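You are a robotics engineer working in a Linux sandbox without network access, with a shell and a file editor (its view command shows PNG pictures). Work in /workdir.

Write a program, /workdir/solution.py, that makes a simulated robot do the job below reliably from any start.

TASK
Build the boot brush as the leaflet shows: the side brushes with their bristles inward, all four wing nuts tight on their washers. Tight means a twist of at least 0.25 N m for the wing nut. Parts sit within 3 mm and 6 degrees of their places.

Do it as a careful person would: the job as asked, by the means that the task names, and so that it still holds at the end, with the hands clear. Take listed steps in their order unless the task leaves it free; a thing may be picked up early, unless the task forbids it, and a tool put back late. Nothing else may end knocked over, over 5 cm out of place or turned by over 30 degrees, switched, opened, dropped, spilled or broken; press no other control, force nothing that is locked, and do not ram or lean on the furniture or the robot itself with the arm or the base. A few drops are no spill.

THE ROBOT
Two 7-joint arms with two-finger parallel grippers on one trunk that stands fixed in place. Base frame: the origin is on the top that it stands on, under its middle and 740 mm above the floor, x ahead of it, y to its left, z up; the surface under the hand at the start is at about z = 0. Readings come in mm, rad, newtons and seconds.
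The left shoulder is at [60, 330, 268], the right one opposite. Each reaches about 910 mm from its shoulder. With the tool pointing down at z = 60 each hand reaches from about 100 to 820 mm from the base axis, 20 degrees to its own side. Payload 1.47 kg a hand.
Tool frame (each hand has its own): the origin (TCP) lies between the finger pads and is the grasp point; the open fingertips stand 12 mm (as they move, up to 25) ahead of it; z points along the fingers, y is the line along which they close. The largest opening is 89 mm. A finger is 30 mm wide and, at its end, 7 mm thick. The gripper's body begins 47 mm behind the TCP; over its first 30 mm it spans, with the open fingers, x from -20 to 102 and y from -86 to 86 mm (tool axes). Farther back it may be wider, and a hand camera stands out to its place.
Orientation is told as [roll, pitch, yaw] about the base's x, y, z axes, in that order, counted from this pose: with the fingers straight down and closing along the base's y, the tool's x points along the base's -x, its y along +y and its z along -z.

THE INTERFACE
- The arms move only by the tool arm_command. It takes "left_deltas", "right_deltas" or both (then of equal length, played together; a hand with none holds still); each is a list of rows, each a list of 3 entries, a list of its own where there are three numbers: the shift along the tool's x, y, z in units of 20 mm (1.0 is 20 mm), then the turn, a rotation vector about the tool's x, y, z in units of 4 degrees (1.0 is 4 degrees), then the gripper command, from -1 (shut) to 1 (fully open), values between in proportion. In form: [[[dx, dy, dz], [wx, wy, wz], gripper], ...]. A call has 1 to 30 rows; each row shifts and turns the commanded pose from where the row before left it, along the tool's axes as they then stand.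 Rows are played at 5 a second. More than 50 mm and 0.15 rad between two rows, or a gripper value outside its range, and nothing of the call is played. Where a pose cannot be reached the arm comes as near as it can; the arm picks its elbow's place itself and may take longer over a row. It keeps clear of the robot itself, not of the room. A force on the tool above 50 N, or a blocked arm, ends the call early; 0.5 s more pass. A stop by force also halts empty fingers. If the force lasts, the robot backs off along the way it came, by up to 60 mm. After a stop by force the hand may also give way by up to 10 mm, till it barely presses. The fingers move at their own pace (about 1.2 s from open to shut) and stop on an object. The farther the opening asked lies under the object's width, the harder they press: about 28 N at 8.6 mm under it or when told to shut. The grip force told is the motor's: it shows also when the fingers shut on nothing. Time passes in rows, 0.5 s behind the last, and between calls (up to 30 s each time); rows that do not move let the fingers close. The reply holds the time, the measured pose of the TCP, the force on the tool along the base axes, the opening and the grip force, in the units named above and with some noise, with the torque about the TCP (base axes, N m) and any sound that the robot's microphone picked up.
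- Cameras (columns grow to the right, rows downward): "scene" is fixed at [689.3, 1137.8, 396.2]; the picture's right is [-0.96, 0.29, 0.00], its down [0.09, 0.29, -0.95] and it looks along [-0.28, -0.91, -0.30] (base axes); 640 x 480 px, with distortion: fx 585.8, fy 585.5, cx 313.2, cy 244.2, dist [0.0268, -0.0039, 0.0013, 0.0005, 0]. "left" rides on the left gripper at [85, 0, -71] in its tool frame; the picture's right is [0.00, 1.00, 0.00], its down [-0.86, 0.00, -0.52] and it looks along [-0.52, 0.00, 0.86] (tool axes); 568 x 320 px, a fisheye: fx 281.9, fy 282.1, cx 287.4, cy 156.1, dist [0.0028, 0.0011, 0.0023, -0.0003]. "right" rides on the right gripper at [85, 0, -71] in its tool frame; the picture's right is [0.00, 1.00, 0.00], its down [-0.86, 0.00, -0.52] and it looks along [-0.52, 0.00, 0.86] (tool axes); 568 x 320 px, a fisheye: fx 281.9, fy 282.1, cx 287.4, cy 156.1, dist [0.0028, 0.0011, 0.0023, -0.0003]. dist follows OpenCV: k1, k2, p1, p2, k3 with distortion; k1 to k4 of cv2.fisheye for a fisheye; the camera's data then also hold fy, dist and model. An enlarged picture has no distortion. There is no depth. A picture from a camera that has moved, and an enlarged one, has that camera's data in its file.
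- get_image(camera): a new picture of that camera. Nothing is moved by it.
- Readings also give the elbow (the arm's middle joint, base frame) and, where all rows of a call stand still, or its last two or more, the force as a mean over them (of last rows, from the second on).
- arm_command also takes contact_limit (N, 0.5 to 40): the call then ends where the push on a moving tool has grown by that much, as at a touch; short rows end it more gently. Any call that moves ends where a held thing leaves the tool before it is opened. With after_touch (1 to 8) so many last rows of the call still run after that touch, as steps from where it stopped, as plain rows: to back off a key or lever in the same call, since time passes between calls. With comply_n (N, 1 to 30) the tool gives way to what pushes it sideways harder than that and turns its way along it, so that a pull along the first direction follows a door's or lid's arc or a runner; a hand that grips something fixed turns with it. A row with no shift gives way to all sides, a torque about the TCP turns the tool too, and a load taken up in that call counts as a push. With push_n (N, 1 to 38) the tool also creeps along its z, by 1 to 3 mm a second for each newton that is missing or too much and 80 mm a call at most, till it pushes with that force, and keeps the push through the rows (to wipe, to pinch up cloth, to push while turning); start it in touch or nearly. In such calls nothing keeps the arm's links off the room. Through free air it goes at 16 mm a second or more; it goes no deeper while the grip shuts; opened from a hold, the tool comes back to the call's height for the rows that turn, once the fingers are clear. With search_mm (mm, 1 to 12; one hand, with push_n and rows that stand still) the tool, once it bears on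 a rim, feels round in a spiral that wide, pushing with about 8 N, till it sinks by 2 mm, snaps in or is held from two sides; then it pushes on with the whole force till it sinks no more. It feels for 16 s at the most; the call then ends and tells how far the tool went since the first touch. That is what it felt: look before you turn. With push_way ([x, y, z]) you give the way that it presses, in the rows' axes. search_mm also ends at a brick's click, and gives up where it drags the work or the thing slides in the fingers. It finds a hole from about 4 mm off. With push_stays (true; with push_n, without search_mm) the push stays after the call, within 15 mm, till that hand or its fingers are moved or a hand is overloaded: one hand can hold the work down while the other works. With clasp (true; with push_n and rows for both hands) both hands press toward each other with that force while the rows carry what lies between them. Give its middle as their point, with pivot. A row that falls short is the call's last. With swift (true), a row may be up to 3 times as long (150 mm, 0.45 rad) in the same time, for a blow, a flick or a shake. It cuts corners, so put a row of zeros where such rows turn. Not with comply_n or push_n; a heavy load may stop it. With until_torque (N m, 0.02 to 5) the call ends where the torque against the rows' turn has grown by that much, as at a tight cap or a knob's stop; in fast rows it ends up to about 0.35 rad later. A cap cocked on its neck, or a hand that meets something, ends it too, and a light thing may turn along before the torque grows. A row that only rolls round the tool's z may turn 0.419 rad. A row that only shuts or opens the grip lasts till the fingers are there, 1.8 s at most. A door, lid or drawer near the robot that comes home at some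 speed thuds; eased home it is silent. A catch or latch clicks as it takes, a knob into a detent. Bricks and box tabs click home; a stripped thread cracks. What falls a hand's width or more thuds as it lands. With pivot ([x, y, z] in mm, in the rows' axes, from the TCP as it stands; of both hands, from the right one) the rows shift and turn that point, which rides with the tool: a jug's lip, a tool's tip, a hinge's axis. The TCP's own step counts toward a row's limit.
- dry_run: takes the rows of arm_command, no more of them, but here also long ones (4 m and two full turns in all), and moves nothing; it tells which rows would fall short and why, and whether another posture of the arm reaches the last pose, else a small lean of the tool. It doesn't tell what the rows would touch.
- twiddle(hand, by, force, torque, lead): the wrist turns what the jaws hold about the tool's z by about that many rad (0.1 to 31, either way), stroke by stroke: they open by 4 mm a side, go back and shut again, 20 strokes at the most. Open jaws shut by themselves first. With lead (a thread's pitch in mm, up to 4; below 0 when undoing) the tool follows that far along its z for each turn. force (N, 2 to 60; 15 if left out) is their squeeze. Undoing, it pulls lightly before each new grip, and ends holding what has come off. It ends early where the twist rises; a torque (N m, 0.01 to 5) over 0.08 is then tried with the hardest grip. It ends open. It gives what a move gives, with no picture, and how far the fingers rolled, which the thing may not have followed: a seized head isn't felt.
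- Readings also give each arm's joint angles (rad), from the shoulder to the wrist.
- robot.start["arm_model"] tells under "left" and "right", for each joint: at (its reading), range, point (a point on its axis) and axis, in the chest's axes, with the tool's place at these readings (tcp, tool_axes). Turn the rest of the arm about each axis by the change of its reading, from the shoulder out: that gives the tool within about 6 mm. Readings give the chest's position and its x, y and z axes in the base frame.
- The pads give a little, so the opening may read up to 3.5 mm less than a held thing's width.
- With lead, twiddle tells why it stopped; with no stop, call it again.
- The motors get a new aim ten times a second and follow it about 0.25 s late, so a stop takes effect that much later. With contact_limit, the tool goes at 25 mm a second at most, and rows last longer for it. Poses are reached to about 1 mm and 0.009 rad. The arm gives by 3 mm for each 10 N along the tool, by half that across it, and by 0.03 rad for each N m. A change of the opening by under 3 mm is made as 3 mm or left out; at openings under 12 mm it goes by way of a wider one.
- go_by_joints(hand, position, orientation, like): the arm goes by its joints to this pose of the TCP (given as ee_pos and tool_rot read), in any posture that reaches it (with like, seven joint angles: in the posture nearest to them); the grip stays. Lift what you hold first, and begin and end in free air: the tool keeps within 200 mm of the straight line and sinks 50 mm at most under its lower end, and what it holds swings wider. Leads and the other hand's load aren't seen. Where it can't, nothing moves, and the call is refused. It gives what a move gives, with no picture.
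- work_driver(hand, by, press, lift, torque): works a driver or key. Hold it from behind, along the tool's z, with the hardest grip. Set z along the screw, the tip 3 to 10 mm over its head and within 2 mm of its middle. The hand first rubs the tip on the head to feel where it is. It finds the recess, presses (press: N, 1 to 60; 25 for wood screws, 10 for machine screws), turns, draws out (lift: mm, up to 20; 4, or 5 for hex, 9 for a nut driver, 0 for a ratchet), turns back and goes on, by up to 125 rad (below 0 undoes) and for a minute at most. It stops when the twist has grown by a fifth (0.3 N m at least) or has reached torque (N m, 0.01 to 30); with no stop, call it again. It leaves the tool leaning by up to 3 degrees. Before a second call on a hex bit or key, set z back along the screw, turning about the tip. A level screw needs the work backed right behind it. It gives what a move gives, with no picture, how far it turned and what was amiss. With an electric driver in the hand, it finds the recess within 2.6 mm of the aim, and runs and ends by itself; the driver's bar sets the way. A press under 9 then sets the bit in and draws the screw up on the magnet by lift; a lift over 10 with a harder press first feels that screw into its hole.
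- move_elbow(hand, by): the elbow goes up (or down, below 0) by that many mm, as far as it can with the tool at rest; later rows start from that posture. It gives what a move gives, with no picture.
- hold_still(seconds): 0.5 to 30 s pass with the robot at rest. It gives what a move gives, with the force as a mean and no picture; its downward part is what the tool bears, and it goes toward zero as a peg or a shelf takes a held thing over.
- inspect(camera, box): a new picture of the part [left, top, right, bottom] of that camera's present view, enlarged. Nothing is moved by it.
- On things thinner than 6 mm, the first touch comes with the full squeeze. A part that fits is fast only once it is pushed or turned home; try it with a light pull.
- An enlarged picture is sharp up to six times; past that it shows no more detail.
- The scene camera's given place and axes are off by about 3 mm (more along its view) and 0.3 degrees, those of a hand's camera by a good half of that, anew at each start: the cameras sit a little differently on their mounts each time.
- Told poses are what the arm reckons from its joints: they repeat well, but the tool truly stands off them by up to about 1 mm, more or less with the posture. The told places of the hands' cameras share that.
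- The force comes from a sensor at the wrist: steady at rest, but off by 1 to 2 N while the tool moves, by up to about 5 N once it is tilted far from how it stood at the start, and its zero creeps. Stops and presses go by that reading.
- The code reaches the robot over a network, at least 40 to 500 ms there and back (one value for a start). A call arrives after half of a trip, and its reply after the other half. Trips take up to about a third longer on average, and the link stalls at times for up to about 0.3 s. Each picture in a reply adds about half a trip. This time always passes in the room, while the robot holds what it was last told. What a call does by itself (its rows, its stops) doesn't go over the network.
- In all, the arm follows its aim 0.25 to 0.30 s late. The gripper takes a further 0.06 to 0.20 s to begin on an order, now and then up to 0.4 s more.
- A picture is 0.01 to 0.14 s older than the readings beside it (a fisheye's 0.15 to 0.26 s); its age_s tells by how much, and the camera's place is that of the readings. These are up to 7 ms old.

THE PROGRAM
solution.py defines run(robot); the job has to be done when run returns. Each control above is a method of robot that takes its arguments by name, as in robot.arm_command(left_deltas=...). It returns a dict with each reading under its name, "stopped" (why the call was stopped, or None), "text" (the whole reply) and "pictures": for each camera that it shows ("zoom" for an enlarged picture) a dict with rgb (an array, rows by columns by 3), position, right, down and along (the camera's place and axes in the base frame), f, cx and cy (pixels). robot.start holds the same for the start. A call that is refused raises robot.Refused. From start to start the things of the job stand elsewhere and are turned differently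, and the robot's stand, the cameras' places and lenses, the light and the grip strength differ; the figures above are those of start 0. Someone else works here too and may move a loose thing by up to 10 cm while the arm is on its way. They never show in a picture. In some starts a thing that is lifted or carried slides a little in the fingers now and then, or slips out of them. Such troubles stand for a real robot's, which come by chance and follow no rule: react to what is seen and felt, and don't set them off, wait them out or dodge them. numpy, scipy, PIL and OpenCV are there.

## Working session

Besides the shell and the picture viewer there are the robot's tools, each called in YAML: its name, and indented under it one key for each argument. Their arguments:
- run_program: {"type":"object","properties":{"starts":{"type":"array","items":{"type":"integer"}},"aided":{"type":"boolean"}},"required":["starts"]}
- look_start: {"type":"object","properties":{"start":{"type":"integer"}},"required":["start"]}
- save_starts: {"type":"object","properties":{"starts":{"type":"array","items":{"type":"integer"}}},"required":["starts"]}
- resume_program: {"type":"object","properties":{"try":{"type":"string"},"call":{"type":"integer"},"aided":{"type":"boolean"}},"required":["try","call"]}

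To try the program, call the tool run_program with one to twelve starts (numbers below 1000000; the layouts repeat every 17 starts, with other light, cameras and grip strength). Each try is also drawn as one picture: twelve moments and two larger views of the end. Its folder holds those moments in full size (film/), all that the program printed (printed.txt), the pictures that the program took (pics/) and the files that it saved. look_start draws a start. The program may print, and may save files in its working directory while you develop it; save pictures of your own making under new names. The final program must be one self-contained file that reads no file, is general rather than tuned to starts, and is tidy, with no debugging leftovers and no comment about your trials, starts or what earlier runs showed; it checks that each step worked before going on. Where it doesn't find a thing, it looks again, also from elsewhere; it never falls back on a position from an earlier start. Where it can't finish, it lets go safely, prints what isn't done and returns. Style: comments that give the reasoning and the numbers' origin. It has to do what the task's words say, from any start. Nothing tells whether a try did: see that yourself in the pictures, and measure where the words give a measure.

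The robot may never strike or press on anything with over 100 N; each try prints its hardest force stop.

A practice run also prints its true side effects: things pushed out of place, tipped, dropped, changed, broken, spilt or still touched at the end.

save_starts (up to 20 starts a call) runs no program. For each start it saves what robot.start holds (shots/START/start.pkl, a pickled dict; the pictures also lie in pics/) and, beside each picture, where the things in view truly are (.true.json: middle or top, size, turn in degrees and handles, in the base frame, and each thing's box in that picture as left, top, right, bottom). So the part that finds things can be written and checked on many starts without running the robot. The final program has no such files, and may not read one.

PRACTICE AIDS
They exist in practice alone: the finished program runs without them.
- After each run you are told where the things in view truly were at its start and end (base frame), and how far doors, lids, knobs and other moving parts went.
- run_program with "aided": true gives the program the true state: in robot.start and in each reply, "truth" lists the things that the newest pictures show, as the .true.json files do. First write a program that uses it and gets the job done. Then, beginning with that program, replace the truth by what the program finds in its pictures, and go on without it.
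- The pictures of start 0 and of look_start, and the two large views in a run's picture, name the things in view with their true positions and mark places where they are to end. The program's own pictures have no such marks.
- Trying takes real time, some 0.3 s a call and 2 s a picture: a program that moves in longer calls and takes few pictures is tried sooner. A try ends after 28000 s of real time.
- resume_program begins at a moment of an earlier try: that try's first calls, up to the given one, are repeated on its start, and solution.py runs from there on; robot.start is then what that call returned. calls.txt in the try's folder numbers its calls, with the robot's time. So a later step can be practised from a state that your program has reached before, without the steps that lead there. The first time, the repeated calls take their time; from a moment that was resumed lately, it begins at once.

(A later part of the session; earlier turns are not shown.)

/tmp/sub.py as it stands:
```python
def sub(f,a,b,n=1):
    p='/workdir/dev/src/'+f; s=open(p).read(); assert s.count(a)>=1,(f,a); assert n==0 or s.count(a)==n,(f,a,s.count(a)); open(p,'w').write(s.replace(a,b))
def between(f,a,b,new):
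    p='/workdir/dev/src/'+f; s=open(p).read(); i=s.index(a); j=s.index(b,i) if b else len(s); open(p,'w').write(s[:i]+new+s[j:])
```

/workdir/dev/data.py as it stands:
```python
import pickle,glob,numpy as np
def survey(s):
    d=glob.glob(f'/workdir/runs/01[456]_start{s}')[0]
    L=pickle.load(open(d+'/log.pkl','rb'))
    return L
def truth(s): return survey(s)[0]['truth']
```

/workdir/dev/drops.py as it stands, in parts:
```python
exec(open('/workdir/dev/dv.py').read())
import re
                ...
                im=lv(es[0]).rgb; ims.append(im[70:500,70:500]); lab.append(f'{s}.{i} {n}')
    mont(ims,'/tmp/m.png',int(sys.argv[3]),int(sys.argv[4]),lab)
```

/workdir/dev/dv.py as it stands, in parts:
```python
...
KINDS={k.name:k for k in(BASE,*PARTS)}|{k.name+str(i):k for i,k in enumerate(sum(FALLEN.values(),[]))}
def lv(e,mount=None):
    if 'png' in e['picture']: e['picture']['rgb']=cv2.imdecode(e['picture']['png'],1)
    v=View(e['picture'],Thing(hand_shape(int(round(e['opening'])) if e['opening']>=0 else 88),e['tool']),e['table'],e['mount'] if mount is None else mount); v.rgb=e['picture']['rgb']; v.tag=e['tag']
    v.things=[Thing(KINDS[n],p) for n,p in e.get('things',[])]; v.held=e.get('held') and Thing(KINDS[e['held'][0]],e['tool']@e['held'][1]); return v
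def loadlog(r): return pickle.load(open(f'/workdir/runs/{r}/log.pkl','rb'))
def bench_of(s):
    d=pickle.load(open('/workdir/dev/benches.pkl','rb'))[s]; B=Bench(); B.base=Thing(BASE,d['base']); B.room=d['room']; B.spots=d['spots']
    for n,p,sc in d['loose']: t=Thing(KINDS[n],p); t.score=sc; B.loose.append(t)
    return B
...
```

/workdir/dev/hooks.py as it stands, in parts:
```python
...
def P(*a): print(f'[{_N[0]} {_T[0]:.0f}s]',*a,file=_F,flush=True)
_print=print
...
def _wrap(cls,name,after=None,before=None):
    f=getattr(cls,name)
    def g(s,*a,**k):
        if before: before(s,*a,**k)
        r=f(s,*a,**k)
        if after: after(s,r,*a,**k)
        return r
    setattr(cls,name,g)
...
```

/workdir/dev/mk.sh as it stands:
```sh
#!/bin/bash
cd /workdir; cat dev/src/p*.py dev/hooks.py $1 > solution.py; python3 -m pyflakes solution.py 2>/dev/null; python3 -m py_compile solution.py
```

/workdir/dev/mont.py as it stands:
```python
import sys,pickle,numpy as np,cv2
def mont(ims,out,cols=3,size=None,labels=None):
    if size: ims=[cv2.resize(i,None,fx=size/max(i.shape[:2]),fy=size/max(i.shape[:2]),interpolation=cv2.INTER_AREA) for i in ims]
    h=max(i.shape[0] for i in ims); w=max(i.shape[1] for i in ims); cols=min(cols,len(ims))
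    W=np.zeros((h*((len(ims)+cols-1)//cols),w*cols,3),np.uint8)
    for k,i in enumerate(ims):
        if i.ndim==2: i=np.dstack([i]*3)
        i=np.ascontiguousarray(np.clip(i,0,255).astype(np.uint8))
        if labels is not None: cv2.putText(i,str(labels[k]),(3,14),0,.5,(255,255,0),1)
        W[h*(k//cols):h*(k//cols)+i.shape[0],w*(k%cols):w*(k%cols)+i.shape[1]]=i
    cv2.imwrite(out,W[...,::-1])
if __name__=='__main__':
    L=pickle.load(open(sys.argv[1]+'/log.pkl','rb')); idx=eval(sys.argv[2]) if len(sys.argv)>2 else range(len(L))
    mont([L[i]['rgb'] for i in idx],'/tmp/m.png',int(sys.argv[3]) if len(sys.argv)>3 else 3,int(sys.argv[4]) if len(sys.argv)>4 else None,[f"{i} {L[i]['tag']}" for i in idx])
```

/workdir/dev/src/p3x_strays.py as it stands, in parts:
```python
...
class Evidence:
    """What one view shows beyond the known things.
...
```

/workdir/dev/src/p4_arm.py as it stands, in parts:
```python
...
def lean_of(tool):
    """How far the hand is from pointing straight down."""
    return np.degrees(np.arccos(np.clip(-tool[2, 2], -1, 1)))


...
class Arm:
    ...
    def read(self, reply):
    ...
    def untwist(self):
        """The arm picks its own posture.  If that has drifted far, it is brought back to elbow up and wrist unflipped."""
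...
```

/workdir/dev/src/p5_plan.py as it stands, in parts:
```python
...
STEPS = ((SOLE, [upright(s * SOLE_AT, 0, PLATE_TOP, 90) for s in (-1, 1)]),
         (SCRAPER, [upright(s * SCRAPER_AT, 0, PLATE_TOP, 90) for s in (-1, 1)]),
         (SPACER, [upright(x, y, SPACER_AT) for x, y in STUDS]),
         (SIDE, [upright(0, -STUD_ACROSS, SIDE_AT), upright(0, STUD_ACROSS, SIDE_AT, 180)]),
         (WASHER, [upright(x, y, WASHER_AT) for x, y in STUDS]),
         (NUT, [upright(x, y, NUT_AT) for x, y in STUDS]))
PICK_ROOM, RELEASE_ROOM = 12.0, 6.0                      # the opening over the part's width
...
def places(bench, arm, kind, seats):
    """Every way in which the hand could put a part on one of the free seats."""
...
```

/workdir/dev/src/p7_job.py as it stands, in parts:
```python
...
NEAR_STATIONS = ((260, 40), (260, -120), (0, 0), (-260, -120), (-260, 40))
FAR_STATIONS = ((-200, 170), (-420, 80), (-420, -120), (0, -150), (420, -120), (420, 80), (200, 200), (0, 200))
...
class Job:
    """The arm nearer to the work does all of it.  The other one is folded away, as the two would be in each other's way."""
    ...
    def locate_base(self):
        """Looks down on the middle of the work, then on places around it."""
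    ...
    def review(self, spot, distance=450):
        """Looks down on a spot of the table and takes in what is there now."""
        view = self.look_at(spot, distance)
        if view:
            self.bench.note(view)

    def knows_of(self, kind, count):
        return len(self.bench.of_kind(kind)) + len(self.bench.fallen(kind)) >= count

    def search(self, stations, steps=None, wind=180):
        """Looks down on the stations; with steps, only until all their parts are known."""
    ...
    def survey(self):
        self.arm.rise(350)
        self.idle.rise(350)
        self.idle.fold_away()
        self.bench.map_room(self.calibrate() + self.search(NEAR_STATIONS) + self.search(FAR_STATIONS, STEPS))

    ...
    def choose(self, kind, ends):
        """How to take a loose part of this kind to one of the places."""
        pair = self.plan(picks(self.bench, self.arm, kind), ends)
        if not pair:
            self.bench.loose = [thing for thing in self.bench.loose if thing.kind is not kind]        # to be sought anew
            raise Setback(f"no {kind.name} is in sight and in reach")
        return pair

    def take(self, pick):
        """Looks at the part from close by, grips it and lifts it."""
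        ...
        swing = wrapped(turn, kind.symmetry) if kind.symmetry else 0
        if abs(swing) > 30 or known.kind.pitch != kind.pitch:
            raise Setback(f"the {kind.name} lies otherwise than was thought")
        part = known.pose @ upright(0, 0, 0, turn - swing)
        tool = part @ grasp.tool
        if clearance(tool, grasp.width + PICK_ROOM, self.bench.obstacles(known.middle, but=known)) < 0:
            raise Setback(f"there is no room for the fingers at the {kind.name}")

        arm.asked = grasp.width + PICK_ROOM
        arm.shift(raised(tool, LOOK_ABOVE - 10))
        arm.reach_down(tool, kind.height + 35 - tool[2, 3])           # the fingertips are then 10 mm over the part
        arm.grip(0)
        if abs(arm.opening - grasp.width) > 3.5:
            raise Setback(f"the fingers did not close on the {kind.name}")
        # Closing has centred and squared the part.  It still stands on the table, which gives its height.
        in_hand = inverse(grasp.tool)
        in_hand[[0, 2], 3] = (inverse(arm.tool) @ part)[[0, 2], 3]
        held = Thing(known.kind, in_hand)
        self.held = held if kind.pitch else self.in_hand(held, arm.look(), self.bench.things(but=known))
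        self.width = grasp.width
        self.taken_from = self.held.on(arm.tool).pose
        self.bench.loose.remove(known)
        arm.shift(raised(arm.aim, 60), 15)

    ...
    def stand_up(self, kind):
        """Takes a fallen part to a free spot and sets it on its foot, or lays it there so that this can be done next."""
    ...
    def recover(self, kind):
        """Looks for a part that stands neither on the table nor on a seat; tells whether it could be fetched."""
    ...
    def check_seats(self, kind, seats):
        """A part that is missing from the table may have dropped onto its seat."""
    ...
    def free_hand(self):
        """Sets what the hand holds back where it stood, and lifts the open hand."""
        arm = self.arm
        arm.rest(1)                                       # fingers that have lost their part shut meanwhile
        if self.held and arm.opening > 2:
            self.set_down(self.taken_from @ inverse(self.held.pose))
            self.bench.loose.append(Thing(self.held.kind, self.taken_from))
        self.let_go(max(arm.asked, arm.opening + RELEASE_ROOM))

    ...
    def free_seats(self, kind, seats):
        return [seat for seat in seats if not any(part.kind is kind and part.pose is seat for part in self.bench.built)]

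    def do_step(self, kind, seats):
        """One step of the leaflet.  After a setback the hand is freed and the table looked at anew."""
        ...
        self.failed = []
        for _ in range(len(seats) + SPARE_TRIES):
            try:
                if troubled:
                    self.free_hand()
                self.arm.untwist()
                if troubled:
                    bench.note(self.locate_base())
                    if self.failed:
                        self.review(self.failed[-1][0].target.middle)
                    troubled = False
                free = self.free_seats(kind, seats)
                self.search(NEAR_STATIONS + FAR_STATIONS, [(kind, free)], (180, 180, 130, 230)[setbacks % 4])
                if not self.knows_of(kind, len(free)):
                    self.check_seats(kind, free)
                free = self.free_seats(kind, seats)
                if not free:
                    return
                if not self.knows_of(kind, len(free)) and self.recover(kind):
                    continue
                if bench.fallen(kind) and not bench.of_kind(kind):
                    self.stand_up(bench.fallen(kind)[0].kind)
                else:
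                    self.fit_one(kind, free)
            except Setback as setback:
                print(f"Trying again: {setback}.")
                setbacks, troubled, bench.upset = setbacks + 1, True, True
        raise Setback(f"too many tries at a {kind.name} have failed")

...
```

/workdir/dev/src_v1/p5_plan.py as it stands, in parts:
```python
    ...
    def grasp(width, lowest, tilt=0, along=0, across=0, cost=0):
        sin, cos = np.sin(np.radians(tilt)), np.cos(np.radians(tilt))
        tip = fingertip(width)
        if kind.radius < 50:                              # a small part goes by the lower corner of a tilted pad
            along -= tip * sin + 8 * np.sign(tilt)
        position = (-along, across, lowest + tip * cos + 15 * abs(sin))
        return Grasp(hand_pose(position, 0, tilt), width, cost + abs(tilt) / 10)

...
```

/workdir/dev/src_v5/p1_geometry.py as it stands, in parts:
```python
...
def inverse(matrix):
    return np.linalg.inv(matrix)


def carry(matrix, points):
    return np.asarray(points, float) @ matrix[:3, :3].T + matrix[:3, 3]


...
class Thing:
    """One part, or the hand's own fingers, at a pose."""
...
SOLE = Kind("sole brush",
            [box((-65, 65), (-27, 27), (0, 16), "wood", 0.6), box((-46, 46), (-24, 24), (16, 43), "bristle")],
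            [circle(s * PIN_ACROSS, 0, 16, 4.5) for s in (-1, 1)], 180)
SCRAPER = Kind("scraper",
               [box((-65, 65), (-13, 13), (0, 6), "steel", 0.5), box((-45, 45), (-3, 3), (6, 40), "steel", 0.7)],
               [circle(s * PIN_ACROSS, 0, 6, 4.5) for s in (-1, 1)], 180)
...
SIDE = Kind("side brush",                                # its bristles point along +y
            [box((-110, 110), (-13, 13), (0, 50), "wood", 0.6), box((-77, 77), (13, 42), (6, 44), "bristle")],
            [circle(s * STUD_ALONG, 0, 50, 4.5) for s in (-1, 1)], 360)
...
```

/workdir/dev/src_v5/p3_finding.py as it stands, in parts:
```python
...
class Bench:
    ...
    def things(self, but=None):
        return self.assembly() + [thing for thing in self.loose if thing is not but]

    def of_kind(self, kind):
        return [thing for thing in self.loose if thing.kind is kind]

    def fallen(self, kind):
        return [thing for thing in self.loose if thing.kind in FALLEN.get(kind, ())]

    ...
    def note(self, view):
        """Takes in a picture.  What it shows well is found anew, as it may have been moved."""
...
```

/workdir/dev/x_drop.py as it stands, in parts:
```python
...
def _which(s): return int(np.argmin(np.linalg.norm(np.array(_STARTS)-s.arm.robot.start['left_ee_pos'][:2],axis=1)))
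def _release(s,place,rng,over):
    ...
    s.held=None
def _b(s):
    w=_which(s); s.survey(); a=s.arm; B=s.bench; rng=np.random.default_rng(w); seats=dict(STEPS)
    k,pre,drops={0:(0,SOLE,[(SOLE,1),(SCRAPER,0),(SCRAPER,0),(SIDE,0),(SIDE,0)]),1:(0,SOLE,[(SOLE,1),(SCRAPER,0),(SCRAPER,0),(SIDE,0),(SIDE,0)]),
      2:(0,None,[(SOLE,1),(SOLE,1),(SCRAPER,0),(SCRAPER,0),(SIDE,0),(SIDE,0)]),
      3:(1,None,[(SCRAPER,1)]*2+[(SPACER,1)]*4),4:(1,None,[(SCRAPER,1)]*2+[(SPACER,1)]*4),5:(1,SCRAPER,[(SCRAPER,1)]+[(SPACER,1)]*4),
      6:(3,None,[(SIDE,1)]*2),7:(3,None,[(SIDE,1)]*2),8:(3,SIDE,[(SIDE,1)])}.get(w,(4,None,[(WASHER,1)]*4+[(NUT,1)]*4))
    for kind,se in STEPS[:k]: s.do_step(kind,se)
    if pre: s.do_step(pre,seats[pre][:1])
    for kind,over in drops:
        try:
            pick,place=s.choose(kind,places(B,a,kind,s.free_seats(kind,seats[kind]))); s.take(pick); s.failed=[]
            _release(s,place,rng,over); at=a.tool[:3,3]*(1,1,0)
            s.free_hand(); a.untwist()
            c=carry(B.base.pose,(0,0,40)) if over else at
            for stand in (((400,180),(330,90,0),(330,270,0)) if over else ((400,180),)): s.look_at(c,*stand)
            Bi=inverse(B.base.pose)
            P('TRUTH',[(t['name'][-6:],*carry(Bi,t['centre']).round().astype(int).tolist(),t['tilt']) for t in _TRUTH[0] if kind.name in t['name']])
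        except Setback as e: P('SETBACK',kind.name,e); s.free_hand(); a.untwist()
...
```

```bash
cd /workdir; python3 - <<'E'
exec(open('/tmp/sub.py').read())
f='p7_job.py'
sub(f,'''            self.bench.loose.append(Thing(self.held.kind, self.taken_from))
''','')
sub(f,'''        self.bench.loose.remove(known)
''','')
sub(f,'''        arm.asked = grasp.width + PICK_ROOM
''','''        self.bench.loose.remove(known)                    # if the grasp fails, it has to be found anew
        arm.asked = grasp.width + PICK_ROOM
''')
sub(f,'self.bench.things(but=known))','self.bench.things())')
between(f,'''                    if self.failed:
''','''                if bench.fallen(kind) and not''','''                    self.review(self.mishap)
                    troubled = False
                free, wind = self.free_seats(kind, seats), (180, 180, 130, 230)[setbacks % 4]
                self.search(NEAR_STATIONS + FAR_STATIONS, [(kind, free)], wind)
                if not self.knows_of(kind, len(free)):
                    self.check_seats(kind, free)
                free = self.free_seats(kind, seats)
                if not free:
                    return
                if not self.knows_of(kind, len(free)) and self.recover(kind):
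                    continue
''')
E
cat >> dev/hooks.py <<'E'
def _tl(T): return round(float(np.degrees(np.arccos(np.clip(T[2,2],-1,1)))))
def _tr(st):
    k=st.kind; c=carry(st.pose,(k.corners.min(0)+k.corners.max(0))/2); T=min((t for t in _TRUTH[0] or [] if k.name in t['name']),key=lambda t:np.linalg.norm(t['centre']-c),default=None)
    return f'{carry(inverse(_JOB[0].bench.base.pose),c).round()} tilt {_tl(st.pose)} sc {st.score:.2f}'+(f' err {(c-T["centre"]).round()} true tilt {T["tilt"]}' if T else '')
_find_stray=find_stray
def find_stray(kind,views,bench,around):
    r=_find_stray(kind,views,bench,around); P('STRAY',kind.name,f'#{views[0].n}-{views[-1].n}',np.round(around[:2]),r and _tr(r)); return r
_wrap(Job,'plan',lambda s,r,a,b:_sys._getframe(2).f_code.co_name=='rescue' and P('PLAN',len(a),len(b),r and f'w {r[0].grasp.width:.0f} {r[0].grasp.tool[:3,3].round()} lean {lean_of(r[0].tool):.0f} -> {r[1].target.round()} lean {lean_of(r[1].tool):.0f} tilt {_tl(r[1].tool@inverse(r[0].grasp.tool))}'))
E
python3 - <<'E'
s=open('/workdir/dev/x_drop.py').read(); head=s[:s.index('def _b(s):')]
open('/workdir/dev/x_head.py','w').write(head+'''
def _truth(s,kind):
    Bi=inverse(s.bench.base.pose); return [(*carry(Bi,t['centre']).round().astype(int).tolist(),t['tilt']) for t in _TRUTH[0] or [] if kind.name in t['name']]
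def _test(s,kind,over,rng):
    a=s.arm; B=s.bench; seats=dict(STEPS)[kind]; res=[kind.name]
    for _ in range(2):
        try:
            n=len(B.of_kind(kind))
            pick,place=s.choose(kind,places(B,a,kind,s.free_seats(kind,seats))); s.take(pick); s.failed=[]
            _release(s,place,rng,over); s.mishap=a.tool[:3,3]; B.upset=True; break
        except Setback as e: P('SETBACK',kind.name,e); s.free_hand(); a.untwist(); s.review(s.mishap)
    else: return
    for _ in range(5):
        try:
            s.free_hand(); a.untwist(); B.note(s.locate_base()); s.review(s.mishap); P('TRUTH',_truth(s,kind))
            if kind.radius<50: s.search(NEAR_STATIONS,[(kind,[0]*n)])
            if len(B.of_kind(kind))>=n: res.append('OK'); break
            if B.fallen(kind): res.append('fallen'); s.stand_up(B.fallen(kind)[0].kind); continue
            r=s.recover(kind); res.append(r)
            if not r: break
        except Setback as e: res.append(str(e)[:60]); P('SETBACK',e)
    _print(res); P('RESULT',res)
''')
open('/workdir/dev/x_t1.py','w').write('''def _b(s):
    w=_which(s); s.survey(); rng=np.random.default_rng(w+100)
    if w%2:
        for over in (1,1,1): _test(s,SOLE,over,rng)
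        _test(s,SCRAPER,1,rng)
    else:
        s.do_step(*STEPS[0])
        for k,over in ((SCRAPER,1),(SCRAPER,1),(SIDE,1),(SIDE,1)): _test(s,k,over,rng)
Job.build=_b
''')
E
dev/mk.sh "dev/x_head.py dev/x_t1.py"
```

```text
(no output)
```

run_program:
  starts: [1,2,3,4,5,6]
  aided: true

```text
start 1: the program ran to its end; ended at 1287 s after 610 calls; force stops 0; side effects: none; picture: runs/039_start1/film.png
truly, at the start (base frame, mm): boot brush base middle [407.0, 230.0, 66.0], turned -135.0 degrees; sole brush middle [471.0, 441.0, 22.0], turned -131.0 degrees; mud scraper middle [558.0, 473.0, 20.0], turned -133.0 degrees; side brush middle [706.0, 322.0, 25.0], turned 51.0 degrees; sole brush middle [247.0, 106.0, 22.0], turned -131.0 degrees; mud scraper middle [189.0, 68.0, 20.0], turned -139.0 degrees; side brush middle [303.0, -79.0, 25.0], turned 48.0 degrees; green spacer middle [606.0, 211.0, 18.0], turned -127.0 degrees; thick washer middle [589.0, 574.0, 4.0], turned -113.0 degrees; green spacer middle [533.0, 343.0, 18.0], turned -123.0 degrees; thick washer middle [609.0, 502.0, 4.0], turned -117.0 degrees; green spacer middle [313.0, 34.0, 18.0], turned -146.0 degrees; thick washer middle [99.0, 114.0, 4.0], turned -155.0 degrees; green spacer middle [248.0, -17.0, 18.0], turned -131.0 degrees; thick washer middle [130.0, 58.0, 4.0], turned -146.0 degrees; wing nut middle [685.0, 491.0, 11.0], turned -153.0 degrees
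truly, at the end (base frame, mm): boot brush base middle [407.0, 230.0, 66.0], turned -135.0 degrees; sole brush middle [298.0, 499.0, 26.0], turned 129.0 degrees; mud scraper middle [376.0, 247.0, 31.0], turned 47.0 degrees; side brush middle [706.0, 322.0, 25.0], turned 51.0 degrees; sole brush middle [505.0, 649.0, 22.0], turned 90.0 degrees; mud scraper middle [189.0, 68.0, 20.0], turned -139.0 degrees; side brush middle [303.0, -79.0, 25.0], turned 48.0 degrees; green spacer middle [606.0, 211.0, 18.0], turned -127.0 degrees; thick washer middle [589.0, 574.0, 4.0], turned -113.0 degrees; green spacer middle [533.0, 343.0, 18.0], turned -123.0 degrees; thick washer middle [609.0, 502.0, 4.0], turned -117.0 degrees; green spacer middle [313.0, 34.0, 18.0], turned -146.0 degrees; thick washer middle [99.0, 114.0, 4.0], turned -155.0 degrees; green spacer middle [248.0, -17.0, 18.0], turned -131.0 degrees; thick washer middle [130.0, 58.0, 4.0], turned -146.0 degrees; wing nut middle [685.0, 491.0, 11.0], turned -153.0 degrees
['sole brush', True, 'OK']
['sole brush', True, True, True, True, True]
['sole brush', True, 'OK']
['scraper', False]
Not done: 2 x sole brush to fit, 2 x scraper to fit, 4 x spacer to fit, 2 x side brush to fit, 4 x washer to fit, 4 x wing nut to fit, 4 x wing nut to tighten.

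start 2: the program ran to its end; ended at 826 s after 422 calls; force stops 0; side effects: bb side1 was dropped, not set down; bb side2 was dropped, not set down; bb scraper2 was dropped, not set down; bb scraper1 was dropped, not set down; picture: runs/039_start2/film.png
truly, at the start (base frame, mm): boot brush base middle [386.0, 257.0, 66.0], turned -142.0 degrees; sole brush middle [507.0, 426.0, 22.0], turned -133.0 degrees; mud scraper middle [573.0, 465.0, 20.0], turned -133.0 degrees; side brush middle [717.0, 356.0, 25.0], turned 43.0 degrees; sole brush middle [242.0, 111.0, 22.0], turned -143.0 degrees; mud scraper middle [160.0, 83.0, 20.0], turned -132.0 degrees; side brush middle [332.0, -87.0, 25.0], turned 41.0 degrees; green spacer middle [562.0, 184.0, 18.0], turned -131.0 degrees; thick washer middle [460.0, 540.0, 4.0], turned -100.0 degrees; green spacer middle [622.0, 347.0, 18.0], turned -156.0 degrees; thick washer middle [584.0, 537.0, 4.0], turned -102.0 degrees; green spacer middle [434.0, 45.0, 18.0], turned -137.0 degrees; thick washer middle [55.0, 90.0, 4.0], turned -164.0 degrees; green spacer middle [282.0, -36.0, 18.0], turned -123.0 degrees; thick washer middle [149.0, 172.0, 4.0], turned -162.0 degrees; wing nut middle [669.0, 485.0, 11.0], turned -133.0 degrees
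truly, at the end (base frame, mm): boot brush base middle [386.0, 257.0, 66.0], turned -142.0 degrees; sole brush middle [358.0, 235.0, 44.0], turned -142.0 degrees; mud scraper middle [299.0, 514.0, 20.0], turned 170.0 degrees; side brush middle [233.0, -231.0, 25.0], turned -59.0 degrees; sole brush middle [415.0, 279.0, 44.0], turned -142.0 degrees; mud scraper middle [374.0, 67.0, 35.0], turned -144.0 degrees; side brush middle [535.0, 666.0, 25.0], turned -140.0 degrees; green spacer middle [562.0, 184.0, 18.0], turned -131.0 degrees; thick washer middle [460.0, 540.0, 4.0], turned -100.0 degrees; green spacer middle [622.0, 347.0, 18.0], turned -156.0 degrees; thick washer middle [584.0, 537.0, 4.0], turned -102.0 degrees; green spacer middle [434.0, 45.0, 18.0], turned -137.0 degrees; thick washer middle [55.0, 90.0, 4.0], turned -164.0 degrees; green spacer middle [282.0, -36.0, 18.0], turned -123.0 degrees; thick washer middle [149.0, 172.0, 4.0], turned -162.0 degrees; wing nut middle [669.0, 485.0, 11.0], turned -133.0 degrees
['scraper', True, 'OK']
['scraper', 'OK']
['side brush', True, 'OK']
['side brush', True, 'OK']
Not done: 2 x scraper to fit, 4 x spacer to fit, 2 x side brush to fit, 4 x washer to fit, 4 x wing nut to fit, 4 x wing nut to tighten.

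start 3: the program ran to its end; ended at 735 s after 332 calls; force stops 0; side effects: bb sole2 was dropped, not set down; bb scraper1 was dropped, not set down; bb sole1 was dropped, not set down; picture: runs/039_start3/film.png
truly, at the start (base frame, mm): boot brush base middle [407.0, 230.0, 66.0], turned -135.0 degrees; sole brush middle [501.0, 408.0, 22.0], turned -141.0 degrees; mud scraper middle [528.0, 499.0, 20.0], turned -124.0 degrees; side brush middle [690.0, 314.0, 25.0], turned 45.0 degrees; sole brush middle [240.0, 109.0, 22.0], turned -142.0 degrees; mud scraper middle [187.0, 48.0, 20.0], turned -135.0 degrees; side brush middle [288.0, -78.0, 25.0], turned 46.0 degrees; green spacer middle [588.0, 333.0, 18.0], turned -137.0 degrees; thick washer middle [489.0, 597.0, 4.0], turned -131.0 degrees; green spacer middle [609.0, 366.0, 18.0], turned -136.0 degrees; thick washer middle [571.0, 545.0, 4.0], turned -130.0 degrees; green spacer middle [338.0, 59.0, 18.0], turned -147.0 degrees; thick washer middle [124.0, 184.0, 4.0], turned -138.0 degrees; green spacer middle [413.0, 34.0, 18.0], turned -132.0 degrees; thick washer middle [97.0, 17.0, 4.0], turned -130.0 degrees; wing nut middle [601.0, 432.0, 11.0], turned -142.0 degrees
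truly, at the end (base frame, mm): boot brush base middle [407.0, 230.0, 66.0], turned -135.0 degrees; sole brush middle [387.0, -232.0, 22.0], turned -150.0 degrees; mud scraper middle [624.0, 689.0, 20.0], turned -50.0 degrees; side brush middle [690.0, 314.0, 25.0], turned 45.0 degrees; sole brush middle [401.0, 434.0, 22.0], turned -65.0 degrees; mud scraper middle [187.0, 48.0, 20.0], turned -135.0 degrees; side brush middle [288.0, -78.0, 25.0], turned 46.0 degrees; green spacer middle [588.0, 333.0, 18.0], turned -137.0 degrees; thick washer middle [489.0, 597.0, 4.0], turned -131.0 degrees; green spacer middle [609.0, 366.0, 18.0], turned -136.0 degrees; thick washer middle [571.0, 545.0, 4.0], turned -130.0 degrees; green spacer middle [338.0, 59.0, 18.0], turned -147.0 degrees; thick washer middle [124.0, 184.0, 4.0], turned -138.0 degrees; green spacer middle [413.0, 34.0, 18.0], turned -132.0 degrees; thick washer middle [97.0, 17.0, 4.0], turned -130.0 degrees; wing nut middle [601.0, 432.0, 11.0], turned -142.0 degrees
['sole brush', True, 'OK']
['sole brush', True, 'OK']
['sole brush', 'OK']
['scraper', True, 'OK']
Not done: 2 x sole brush to fit, 2 x scraper to fit, 4 x spacer to fit, 2 x side brush to fit, 4 x washer to fit, 4 x wing nut to fit, 4 x wing nut to tighten.

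start 4: the program ran to its end; ended at 1436 s after 619 calls; force stops 0; side effects: none; picture: runs/039_start4/film.png
truly, at the start (base frame, mm): boot brush base middle [383.0, 227.0, 66.0], turned -134.0 degrees; sole brush middle [471.0, 430.0, 22.0], turned -114.0 degrees; mud scraper middle [568.0, 449.0, 20.0], turned -134.0 degrees; side brush middle [731.0, 261.0, 25.0], turned 19.0 degrees; sole brush middle [238.0, 114.0, 22.0], turned -136.0 degrees; mud scraper middle [186.0, 64.0, 20.0], turned -132.0 degrees; side brush middle [357.0, -43.0, 25.0], turned 39.0 degrees; green spacer middle [592.0, 271.0, 18.0], turned -159.0 degrees; thick washer middle [575.0, 580.0, 4.0], turned -113.0 degrees; green spacer middle [648.0, 389.0, 18.0], turned -152.0 degrees; thick washer middle [645.0, 515.0, 4.0], turned -160.0 degrees; green spacer middle [313.0, 47.0, 18.0], turned -132.0 degrees; thick washer middle [137.0, 219.0, 4.0], turned -129.0 degrees; green spacer middle [257.0, -6.0, 18.0], turned -135.0 degrees; thick washer middle [92.0, 64.0, 4.0], turned -107.0 degrees; wing nut middle [654.0, 462.0, 11.0], turned -120.0 degrees
truly, at the end (base frame, mm): boot brush base middle [383.0, 227.0, 66.0], turned -134.0 degrees; sole brush middle [408.0, 252.0, 44.0], turned -134.0 degrees; mud scraper middle [243.0, 75.0, 9.0], turned 29.0 degrees; side brush middle [464.0, 708.0, 25.0], turned -141.0 degrees; sole brush middle [357.0, 202.0, 44.0], turned -134.0 degrees; mud scraper middle [523.0, 652.0, 9.0], turned 118.0 degrees; side brush middle [292.0, 477.0, 25.0], turned 40.0 degrees; green spacer middle [592.0, 271.0, 18.0], turned -159.0 degrees; thick washer middle [575.0, 580.0, 4.0], turned -113.0 degrees; green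 spacer middle [648.0, 389.0, 18.0], turned -152.0 degrees; thick washer middle [645.0, 515.0, 4.0], turned -160.0 degrees; green spacer middle [444.0, -70.0, 20.0], turned -65.0 degrees; thick washer middle [137.0, 219.0, 4.0], turned -129.0 degrees; green spacer middle [249.0, -37.0, 10.0], turned 145.0 degrees; thick washer middle [57.0, 37.0, 4.0], turned -115.0 degrees; wing nut middle [654.0, 462.0, 11.0], turned -120.0 degrees
['scraper', False]
['scraper', True, 'the arm stopped in row 13 (left hand): the held thing left t', False]
['side brush', True, True, 'OK']
['side brush', True, 'OK']
Not done: 2 x scraper to fit, 4 x spacer to fit, 2 x side brush to fit, 4 x washer to fit, 4 x wing nut to fit, 4 x wing nut to tighten.

start 5: the program ran to its end; ended at 897 s after 394 calls; force stops 0; side effects: none; picture: runs/039_start5/film.png
truly, at the start (base frame, mm): boot brush base middle [389.0, 248.0, 66.0], turned -140.0 degrees; sole brush middle [498.0, 421.0, 22.0], turned -134.0 degrees; mud scraper middle [569.0, 449.0, 20.0], turned -130.0 degrees; side brush middle [724.0, 301.0, 25.0], turned 38.0 degrees; sole brush middle [203.0, 141.0, 22.0], turned -139.0 degrees; mud scraper middle [190.0, 66.0, 20.0], turned -137.0 degrees; side brush middle [321.0, -72.0, 25.0], turned 51.0 degrees; green spacer middle [593.0, 326.0, 18.0], turned -131.0 degrees; thick washer middle [570.0, 559.0, 4.0], turned -131.0 degrees; green spacer middle [633.0, 364.0, 18.0], turned -156.0 degrees; thick washer middle [611.0, 510.0, 4.0], turned -118.0 degrees; green spacer middle [502.0, 54.0, 18.0], turned -169.0 degrees; thick washer middle [97.0, 127.0, 4.0], turned -111.0 degrees; green spacer middle [309.0, 78.0, 18.0], turned -108.0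 degrees; thick washer middle [116.0, 39.0, 4.0], turned -156.0 degrees; wing nut middle [683.0, 495.0, 11.0], turned -158.0 degrees
truly, at the end (base frame, mm): boot brush base middle [389.0, 248.0, 66.0], turned -140.0 degrees; sole brush middle [405.0, 507.0, 22.0], turned -170.0 degrees; mud scraper middle [489.0, 548.0, 20.0], turned -10.0 degrees; side brush middle [724.0, 301.0, 25.0], turned 38.0 degrees; sole brush middle [250.0, 469.0, 22.0], turned -50.0 degrees; mud scraper middle [190.0, 66.0, 20.0], turned -137.0 degrees; side brush middle [321.0, -72.0, 25.0], turned 51.0 degrees; green spacer middle [593.0, 326.0, 18.0], turned -131.0 degrees; thick washer middle [570.0, 559.0, 4.0], turned -131.0 degrees; green spacer middle [633.0, 364.0, 18.0], turned -156.0 degrees; thick washer middle [611.0, 510.0, 4.0], turned -118.0 degrees; green spacer middle [502.0, 54.0, 18.0], turned -169.0 degrees; thick washer middle [97.0, 127.0, 4.0], turned -111.0 degrees; green spacer middle [309.0, 78.0, 18.0], turned -108.0 degrees; thick washer middle [116.0, 39.0, 4.0], turned -156.0 degrees; wing nut middle [683.0, 495.0, 11.0], turned -158.0 degrees
['sole brush', True, 'OK']
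['sole brush', True, 'OK']
['sole brush', True, 'OK']
['scraper', True, 'OK']
Not done: 2 x sole brush to fit, 2 x scraper to fit, 4 x spacer to fit, 2 x side brush to fit, 4 x washer to fit, 4 x wing nut to fit, 4 x wing nut to tighten.

start 6: the program ran to its end; ended at 743 s after 358 calls; force stops 0; side effects: none; picture: runs/039_start6/film.png
truly, at the start (base frame, mm): boot brush base middle [373.0, 255.0, 66.0], turned -131.0 degrees; sole brush middle [504.0, 412.0, 22.0], turned -140.0 degrees; mud scraper middle [541.0, 484.0, 20.0], turned -137.0 degrees; side brush middle [734.0, 287.0, 25.0], turned 37.0 degrees; sole brush middle [237.0, 111.0, 22.0], turned -130.0 degrees; mud scraper middle [156.0, 90.0, 20.0], turned -135.0 degrees; side brush middle [375.0, -28.0, 25.0], turned 52.0 degrees; green spacer middle [559.0, 221.0, 18.0], turned -119.0 degrees; thick washer middle [463.0, 580.0, 4.0], turned -148.0 degrees; green spacer middle [626.0, 301.0, 18.0], turned -145.0 degrees; thick washer middle [531.0, 558.0, 4.0], turned -118.0 degrees; green spacer middle [341.0, 43.0, 18.0], turned -140.0 degrees; thick washer middle [45.0, 121.0, 4.0], turned -112.0 degrees; green spacer middle [299.0, 23.0, 18.0], turned -127.0 degrees; thick washer middle [157.0, -34.0, 4.0], turned -130.0 degrees; wing nut middle [657.0, 439.0, 11.0], turned -150.0 degrees
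truly, at the end (base frame, mm): boot brush base middle [373.0, 255.0, 66.0], turned -131.0 degrees; sole brush middle [349.0, 228.0, 44.0], turned -131.0 degrees; mud scraper middle [457.0, 105.0, 32.0], turned -122.0 degrees; side brush middle [479.0, 412.0, 42.0], turned 36.0 degrees; sole brush middle [397.0, 281.0, 44.0], turned -131.0 degrees; mud scraper middle [393.0, 517.0, 20.0], turned -90.0 degrees; side brush middle [511.0, 717.0, 24.0], turned -142.0 degrees; green spacer middle [559.0, 221.0, 18.0], turned -119.0 degrees; thick washer middle [463.0, 580.0, 4.0], turned -148.0 degrees; green spacer middle [626.0, 301.0, 18.0], turned -145.0 degrees; thick washer middle [531.0, 558.0, 4.0], turned -118.0 degrees; green spacer middle [343.0, 13.0, 10.0], turned -176.0 degrees; thick washer middle [45.0, 121.0, 4.0], turned -112.0 degrees; green spacer middle [252.0, -54.0, 18.0], turned -160.0 degrees; thick washer middle [157.0, -34.0, 4.0], turned -130.0 degrees; wing nut middle [657.0, 439.0, 11.0], turned -150.0 degrees
['scraper', 'OK']
['scraper', True, 'OK']
['side brush', 'OK']
['side brush', True, 'OK']
Not done: 2 x scraper to fit, 4 x spacer to fit, 2 x side brush to fit, 4 x washer to fit, 4 x wing nut to fit, 4 x wing nut to tighten.
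```

```bash
cd /workdir; cp dev/final_037.py solution.py; for s in 1 4; do echo "== $s"; grep -hE "DROP|STRAY|PLAN|SETBACK|RESULT" runs/039_start$s/trace.txt | sed 's/^\[\([0-9]*\) [0-9]*s\]/\1/; s/  */ /g; s/\. / /g; s/\.\]/]/g; s/ brush//' | cut -c1-130 | grep -v RESULT; done; for s in 2 3 5 6; do echo "== $s"; grep -hE "STRAY|PLAN" runs/039_start$s/trace.txt | sed 's/^\[\([0-9]*\) [0-9]*s\]/\1/; s/  */ /g; s/\. / /g; s/\.\]/]/g; s/ brush//' | awk '/PLAN/{print p; print $0} {p=$0}' | cut -c1-130; done
```

```text
== 1
55 DROP sole [-34.59 -0.77 246.1 ]
77 STRAY sole #15-18 [383 205] [53 15 53] tilt 18 sc 0.42 err [-1 -2 1] true tilt 21
92 STRAY sole #15-23 [434 277] [53 15 53] tilt 18 sc 0.37 err [-1 -1 1] true tilt 21
95 PLAN 20 240 w 48 [-0 0 44] lean 18 -> [307 490 0] lean 0 tilt 0
142 DROP sole [-35.84 -0.27 126.7 ]
164 STRAY sole #31-34 [382 204] [-34 -1 50] tilt 9 sc 0.35 err [-1 -0 -2] true tilt 7
179 STRAY sole #31-39 [383 204] [-35 -1 53] tilt 7 sc 0.25 err [-1 -0 1] true tilt 7
182 PLAN 20 240 w 48 [-0 0 44] lean 7 -> [507 650 0] lean 0 tilt 0
223 STRAY sole #43-46 [507 650] [369 227 21] tilt 3 sc 0.71 err [ 0 0 -1] true tilt 0
240 STRAY sole #43-51 [508 650] [369 226 21] tilt 1 sc 0.72 err [ 0 -0 -1] true tilt 0
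243 PLAN 20 240 w 48 [-0 0 44] lean 1 -> [507 650 0] lean 0 tilt 0
285 STRAY sole #55-58 [507 650] [367 227 21] tilt 4 sc 0.64 err [ 0 1 -1] true tilt 0
302 STRAY sole #55-63 [506 649] [366 226 21] tilt 0 sc 0.67 err [ 0 0 -1] true tilt 0
305 PLAN 20 240 w 48 [-0 0 50] lean 0 -> [507 650 0] lean 0 tilt 0
348 STRAY sole #67-70 [507 650] [368 226 22] tilt 1 sc 0.68 err [1 0 0] true tilt 0
365 STRAY sole #67-75 [508 650] [368 226 22] tilt 1 sc 0.70 err [ 0 0 -0] true tilt 0
368 PLAN 20 240 w 48 [-0 0 44] lean 1 -> [507 650 0] lean 0 tilt 0
414 STRAY sole #79-82 [507 650] [368 228 22] tilt 1 sc 0.70 err [ 0 -0 0] true tilt 0
431 STRAY sole #79-87 [506 651] [368 228 22] tilt 1 sc 0.73 err [ 1 -0 -0] true tilt 0
434 PLAN 20 240 w 48 [ 9 -0 53] lean 15 -> [507 650 0] lean 15 tilt 0
475 DROP sole [ 35.99 1.19 126 ]
497 STRAY sole #93-96 [431 256] [-80 1 44] tilt 178 sc 0.69 err [2 0 0] true tilt 180
512 STRAY sole #93-101 [350 174] [-80 2 44] tilt 179 sc 0.73 err [2 0 0] true tilt 180
515 PLAN 20 240 w 54 [-15 0 -6] lean 1 -> [307 490 0] lean 60 tilt 120
560 DROP scraper [100.03 5.01 214.7 ]
582 STRAY scraper #109-112 [474 304] [-8 34 35] tilt 37 sc 0.00 err [2 1 4] true tilt 106
594 STRAY scraper #113-116 [407 229] [-8 35 35] tilt 37 sc 0.14 err [1 1 4] true tilt 106
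609 STRAY scraper #113-121 [377 248] [-10 35 40] tilt 25 sc 0.00 err [-0 0 9] true tilt 106
== 4
126 DROP scraper [-100.91 3.56 152.2 ]
148 STRAY scraper #23-26 [310 157] [-195 -2 9] tilt 106 sc 1.04 err [-0 -1 -0] true tilt 106
163 STRAY scraper #23-31 [249 85] [-196 -0 17] tilt 29 sc 0.05 err [-2 0 8] true tilt 106
175 STRAY scraper #32-35 [383 227] [-193 1 21] tilt 12 sc 0.11 err [-1 3 12] true tilt 106
190 STRAY scraper #32-40 [248 89] [-192 -4 22] tilt 10 sc 0.00 err [ 4 1 13] true tilt 106
205 DROP scraper [-255.67 32.44 110.8 ]
227 STRAY scraper #45-48 [182 66] [-319 33 15] tilt 35 sc 0.16 err [0 3 6] true tilt 106
242 STRAY scraper #45-53 [136 21] [-320 31 13] tilt 37 sc 0.21 err [1 2 4] true tilt 106
245 PLAN 20 240 w 6 [-0 0 49] lean 37 -> [283 487 -0] lean 0 tilt 0
287 STRAY scraper #57-60 [283 487] [201 427 16] tilt 79 sc 0.00 err [-77 193 7] true tilt 106
300 STRAY scraper #61-64 [383 227] [116 236 10] tilt 105 sc 0.32 err [-0 -1 1] true tilt 106
315 STRAY scraper #61-69 [295 475] [117 237 9] tilt 107 sc 0.61 err [-0 0 0] true tilt 106
318 PLAN 20 240 w 6 [ 0 31 3] lean 17 -> [483 687 -0] lean 55 tilt 35
328 SETBACK the arm stopped in row 13 (left hand): the held thing left the tool; the commanded pose is now the measured one
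350 STRAY scraper #72-75 [462 714] [346 422 23] tilt 72 sc 0.00 err [-202 117 14] true tilt 106
363 STRAY scraper #76-79 [383 227] [-192 0 20] tilt 12 sc 0.08 err [-0 3 11] true tilt 106
378 STRAY scraper #76-84 [249 89] [-396 94 22] tilt 124 sc 0.00 err [-209 -78 13] true tilt 106
396 DROP side [-24.6 -32.64 245.4 ]
418 STRAY side #89-92 [389 187] [-182 -62 41] tilt 84 sc 0.74 err [ 1 -0 -0] true tilt 85
433 STRAY side #89-97 [298 51] [-183 -62 41] tilt 95 sc 0.78 err [0 0 0] true tilt 85
436 PLAN 20 240 w 50 [ -0 -17 25] lean 10 -> [283 487 -0] lean 60 tilt 30
480 STRAY side #101-104 [273 498] [116 252 24] tilt 169 sc 0.88 err [ 0 -0 0] true tilt 169
495 STRAY side #101-109 [276 497] [116 252 25] tilt 168 sc 0.90 err [ 0 -0 1] true tilt 169
498 PLAN 20 240 w 55 [-0 14 9] lean 12 -> [283 487 -0] lean 0 tilt 180
548 DROP side [ 69.32 19.07 244 ]
570 STRAY side #117-120 [418 290] [101 62 61] tilt 79 sc 0.46 err [-0 0 -1] true tilt 100
585 STRAY side #117-125 [409 339] [100 62 62] tilt 79 sc 0.41 err [-0 -0 -0] true tilt 100
588 PLAN 20 239 w 38 [15 50 25] lean 14 -> [483 687 -0] lean 60 tilt 30
== 2
173 STRAY scraper #27-35 [561 388] [218 -5 9] tilt 107 sc 0.94 err [ 1 -0 0] true tilt 106
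176 PLAN 20 240 w 6 [-0 31 3] lean 17 -> [286 517 -0] lean 55 tilt 35
288 STRAY side #47-55 [386 247] [-17 -16 90] tilt 2 sc 0.33 err [ 1 -1 0] true tilt 0
291 PLAN 20 240 w 55 [-0 14 41] lean 2 -> [526 677 -0] lean 0 tilt 0
376 STRAY side #63-71 [409 234] [ 4 -32 92] tilt 88 sc 0.21 err [ 0 0 -1] true tilt 90
386 PLAN 20 240 w 38 [-0 50 25] lean 2 -> [ 206 -243 -0] lean 60 tilt 30
== 3
92 STRAY sole #15-23 [402 238] [ 3 10 44] tilt 1 sc 0.45 err [-1 -2 -0] true tilt 0
95 PLAN 20 240 w 48 [-0 0 44] lean 1 -> [307 488 -0] lean 0 tilt 0
180 STRAY sole #31-39 [447 224] [ 28 -32 53] tilt 22 sc 0.47 err [-1 -2 1] true tilt 22
183 PLAN 20 240 w 48 [-0 0 50] lean 22 -> [ 387 -232 -0] lean 0 tilt 0
294 STRAY scraper #51-59 [438 279] [62 13 42] tilt 7 sc 0.57 err [ 1 -1 -0] true tilt 0
297 PLAN 20 240 w 6 [-0 0 37] lean 7 -> [627 688 -0] lean 0 tilt 0
== 5
93 STRAY sole #15-23 [359 265] [-12 33 54] tilt 120 sc 0.61 err [0 0 1] true tilt 119
96 PLAN 20 240 w 43 [ 0 20 22] lean 30 -> [289 508 -0] lean 60 tilt 30
180 STRAY sole #31-39 [383 235] [-14 -6 49] tilt 100 sc 0.58 err [1 1 1] true tilt 97
183 PLAN 20 206 w 43 [ 0 32 21] lean 10 -> [409 508 -0] lean 60 tilt 30
270 STRAY sole #47-55 [416 270] [35 -0 45] tilt 1 sc 0.32 err [-2 -1 1] true tilt 0
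273 PLAN 20 240 w 48 [-0 0 50] lean 1 -> [249 468 -0] lean 0 tilt 0
359 STRAY scraper #63-71 [313 184] [-100 -0 44] tilt 1 sc 0.43 err [-0 -0 2] true tilt 0
362 PLAN 20 240 w 6 [15 -0 46] lean 1 -> [489 548 -0] lean 0 tilt 0
== 6
190 STRAY scraper #27-35 [309 186] [-99 5 55] tilt 0 sc 0.40 err [0 0 1] true tilt 0
193 PLAN 20 240 w 6 [-0 0 49] lean 0 -> [393 515 -0] lean 0 tilt 0
324 STRAY side #50-58 [225 51] [-251 -20 28] tilt 90 sc 0.94 err [-0 0 -0] true tilt 90
327 PLAN 20 215 w 50 [ -0 -11 25] lean 0 -> [513 715 -0] lean 60 tilt 30
```

```bash
cd /workdir; cat > dev/ev.py <<'E'
exec(open('/workdir/dev/dv.py').read())
ims=[];lab=[]; k=KINDS[sys.argv[2]]
for r,s,idx in eval(sys.argv[1]):
  L=loadlog(f'{r}_start{s}')
  for j in idx:
    v=lv(L[j]); B=bench_of(s%17); B.things=lambda:v.things; E=Evidence(v,B)
    cs=[MATERIALS.index(c) for c in dict.fromkeys(so.colour for so in k.solids)]
    g=E.gains[cs].max(0); im=np.dstack([128+127*E.gains[cs[0]],128+127*E.gains[cs[-1]],128+127*g]); c=int(sys.argv[3]); w=np.s_[c:570-c,c:570-c]
    ims+=[v.rgb[w],im[w]]; lab+=[f'{s}.{j}','']
mont(ims,'/tmp/m.png',8,230,lab)
E
python3 dev/ev.py '[("039",1,[117,118,119,120]),("039",4,[27,28,29,30,49,50,51]),("039",1,[41])]' scraper 110; grep -n "STRAY sole brush #31-39" -A60 runs/039_start1/trace.txt | grep -E "note|dry" | cut -c1-200 | head
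```

```text
58-[201 404s]   note #40 [('wing nut', 687, 492, 0.54)]
61-[208 414s]   note #41 [('wing nut', 687, 492, 0.54)]
62-[211 421s]   note #42 []
73-[263 544s]   note #52 []
76-[270 554s]   note #53 []
77-[273 561s]   note #54 []
89-[326 687s]   note #64 []
92-[333 697s]   note #65 []
93-[336 704s]   note #66 []
105-[392 837s]   note #76 []
```

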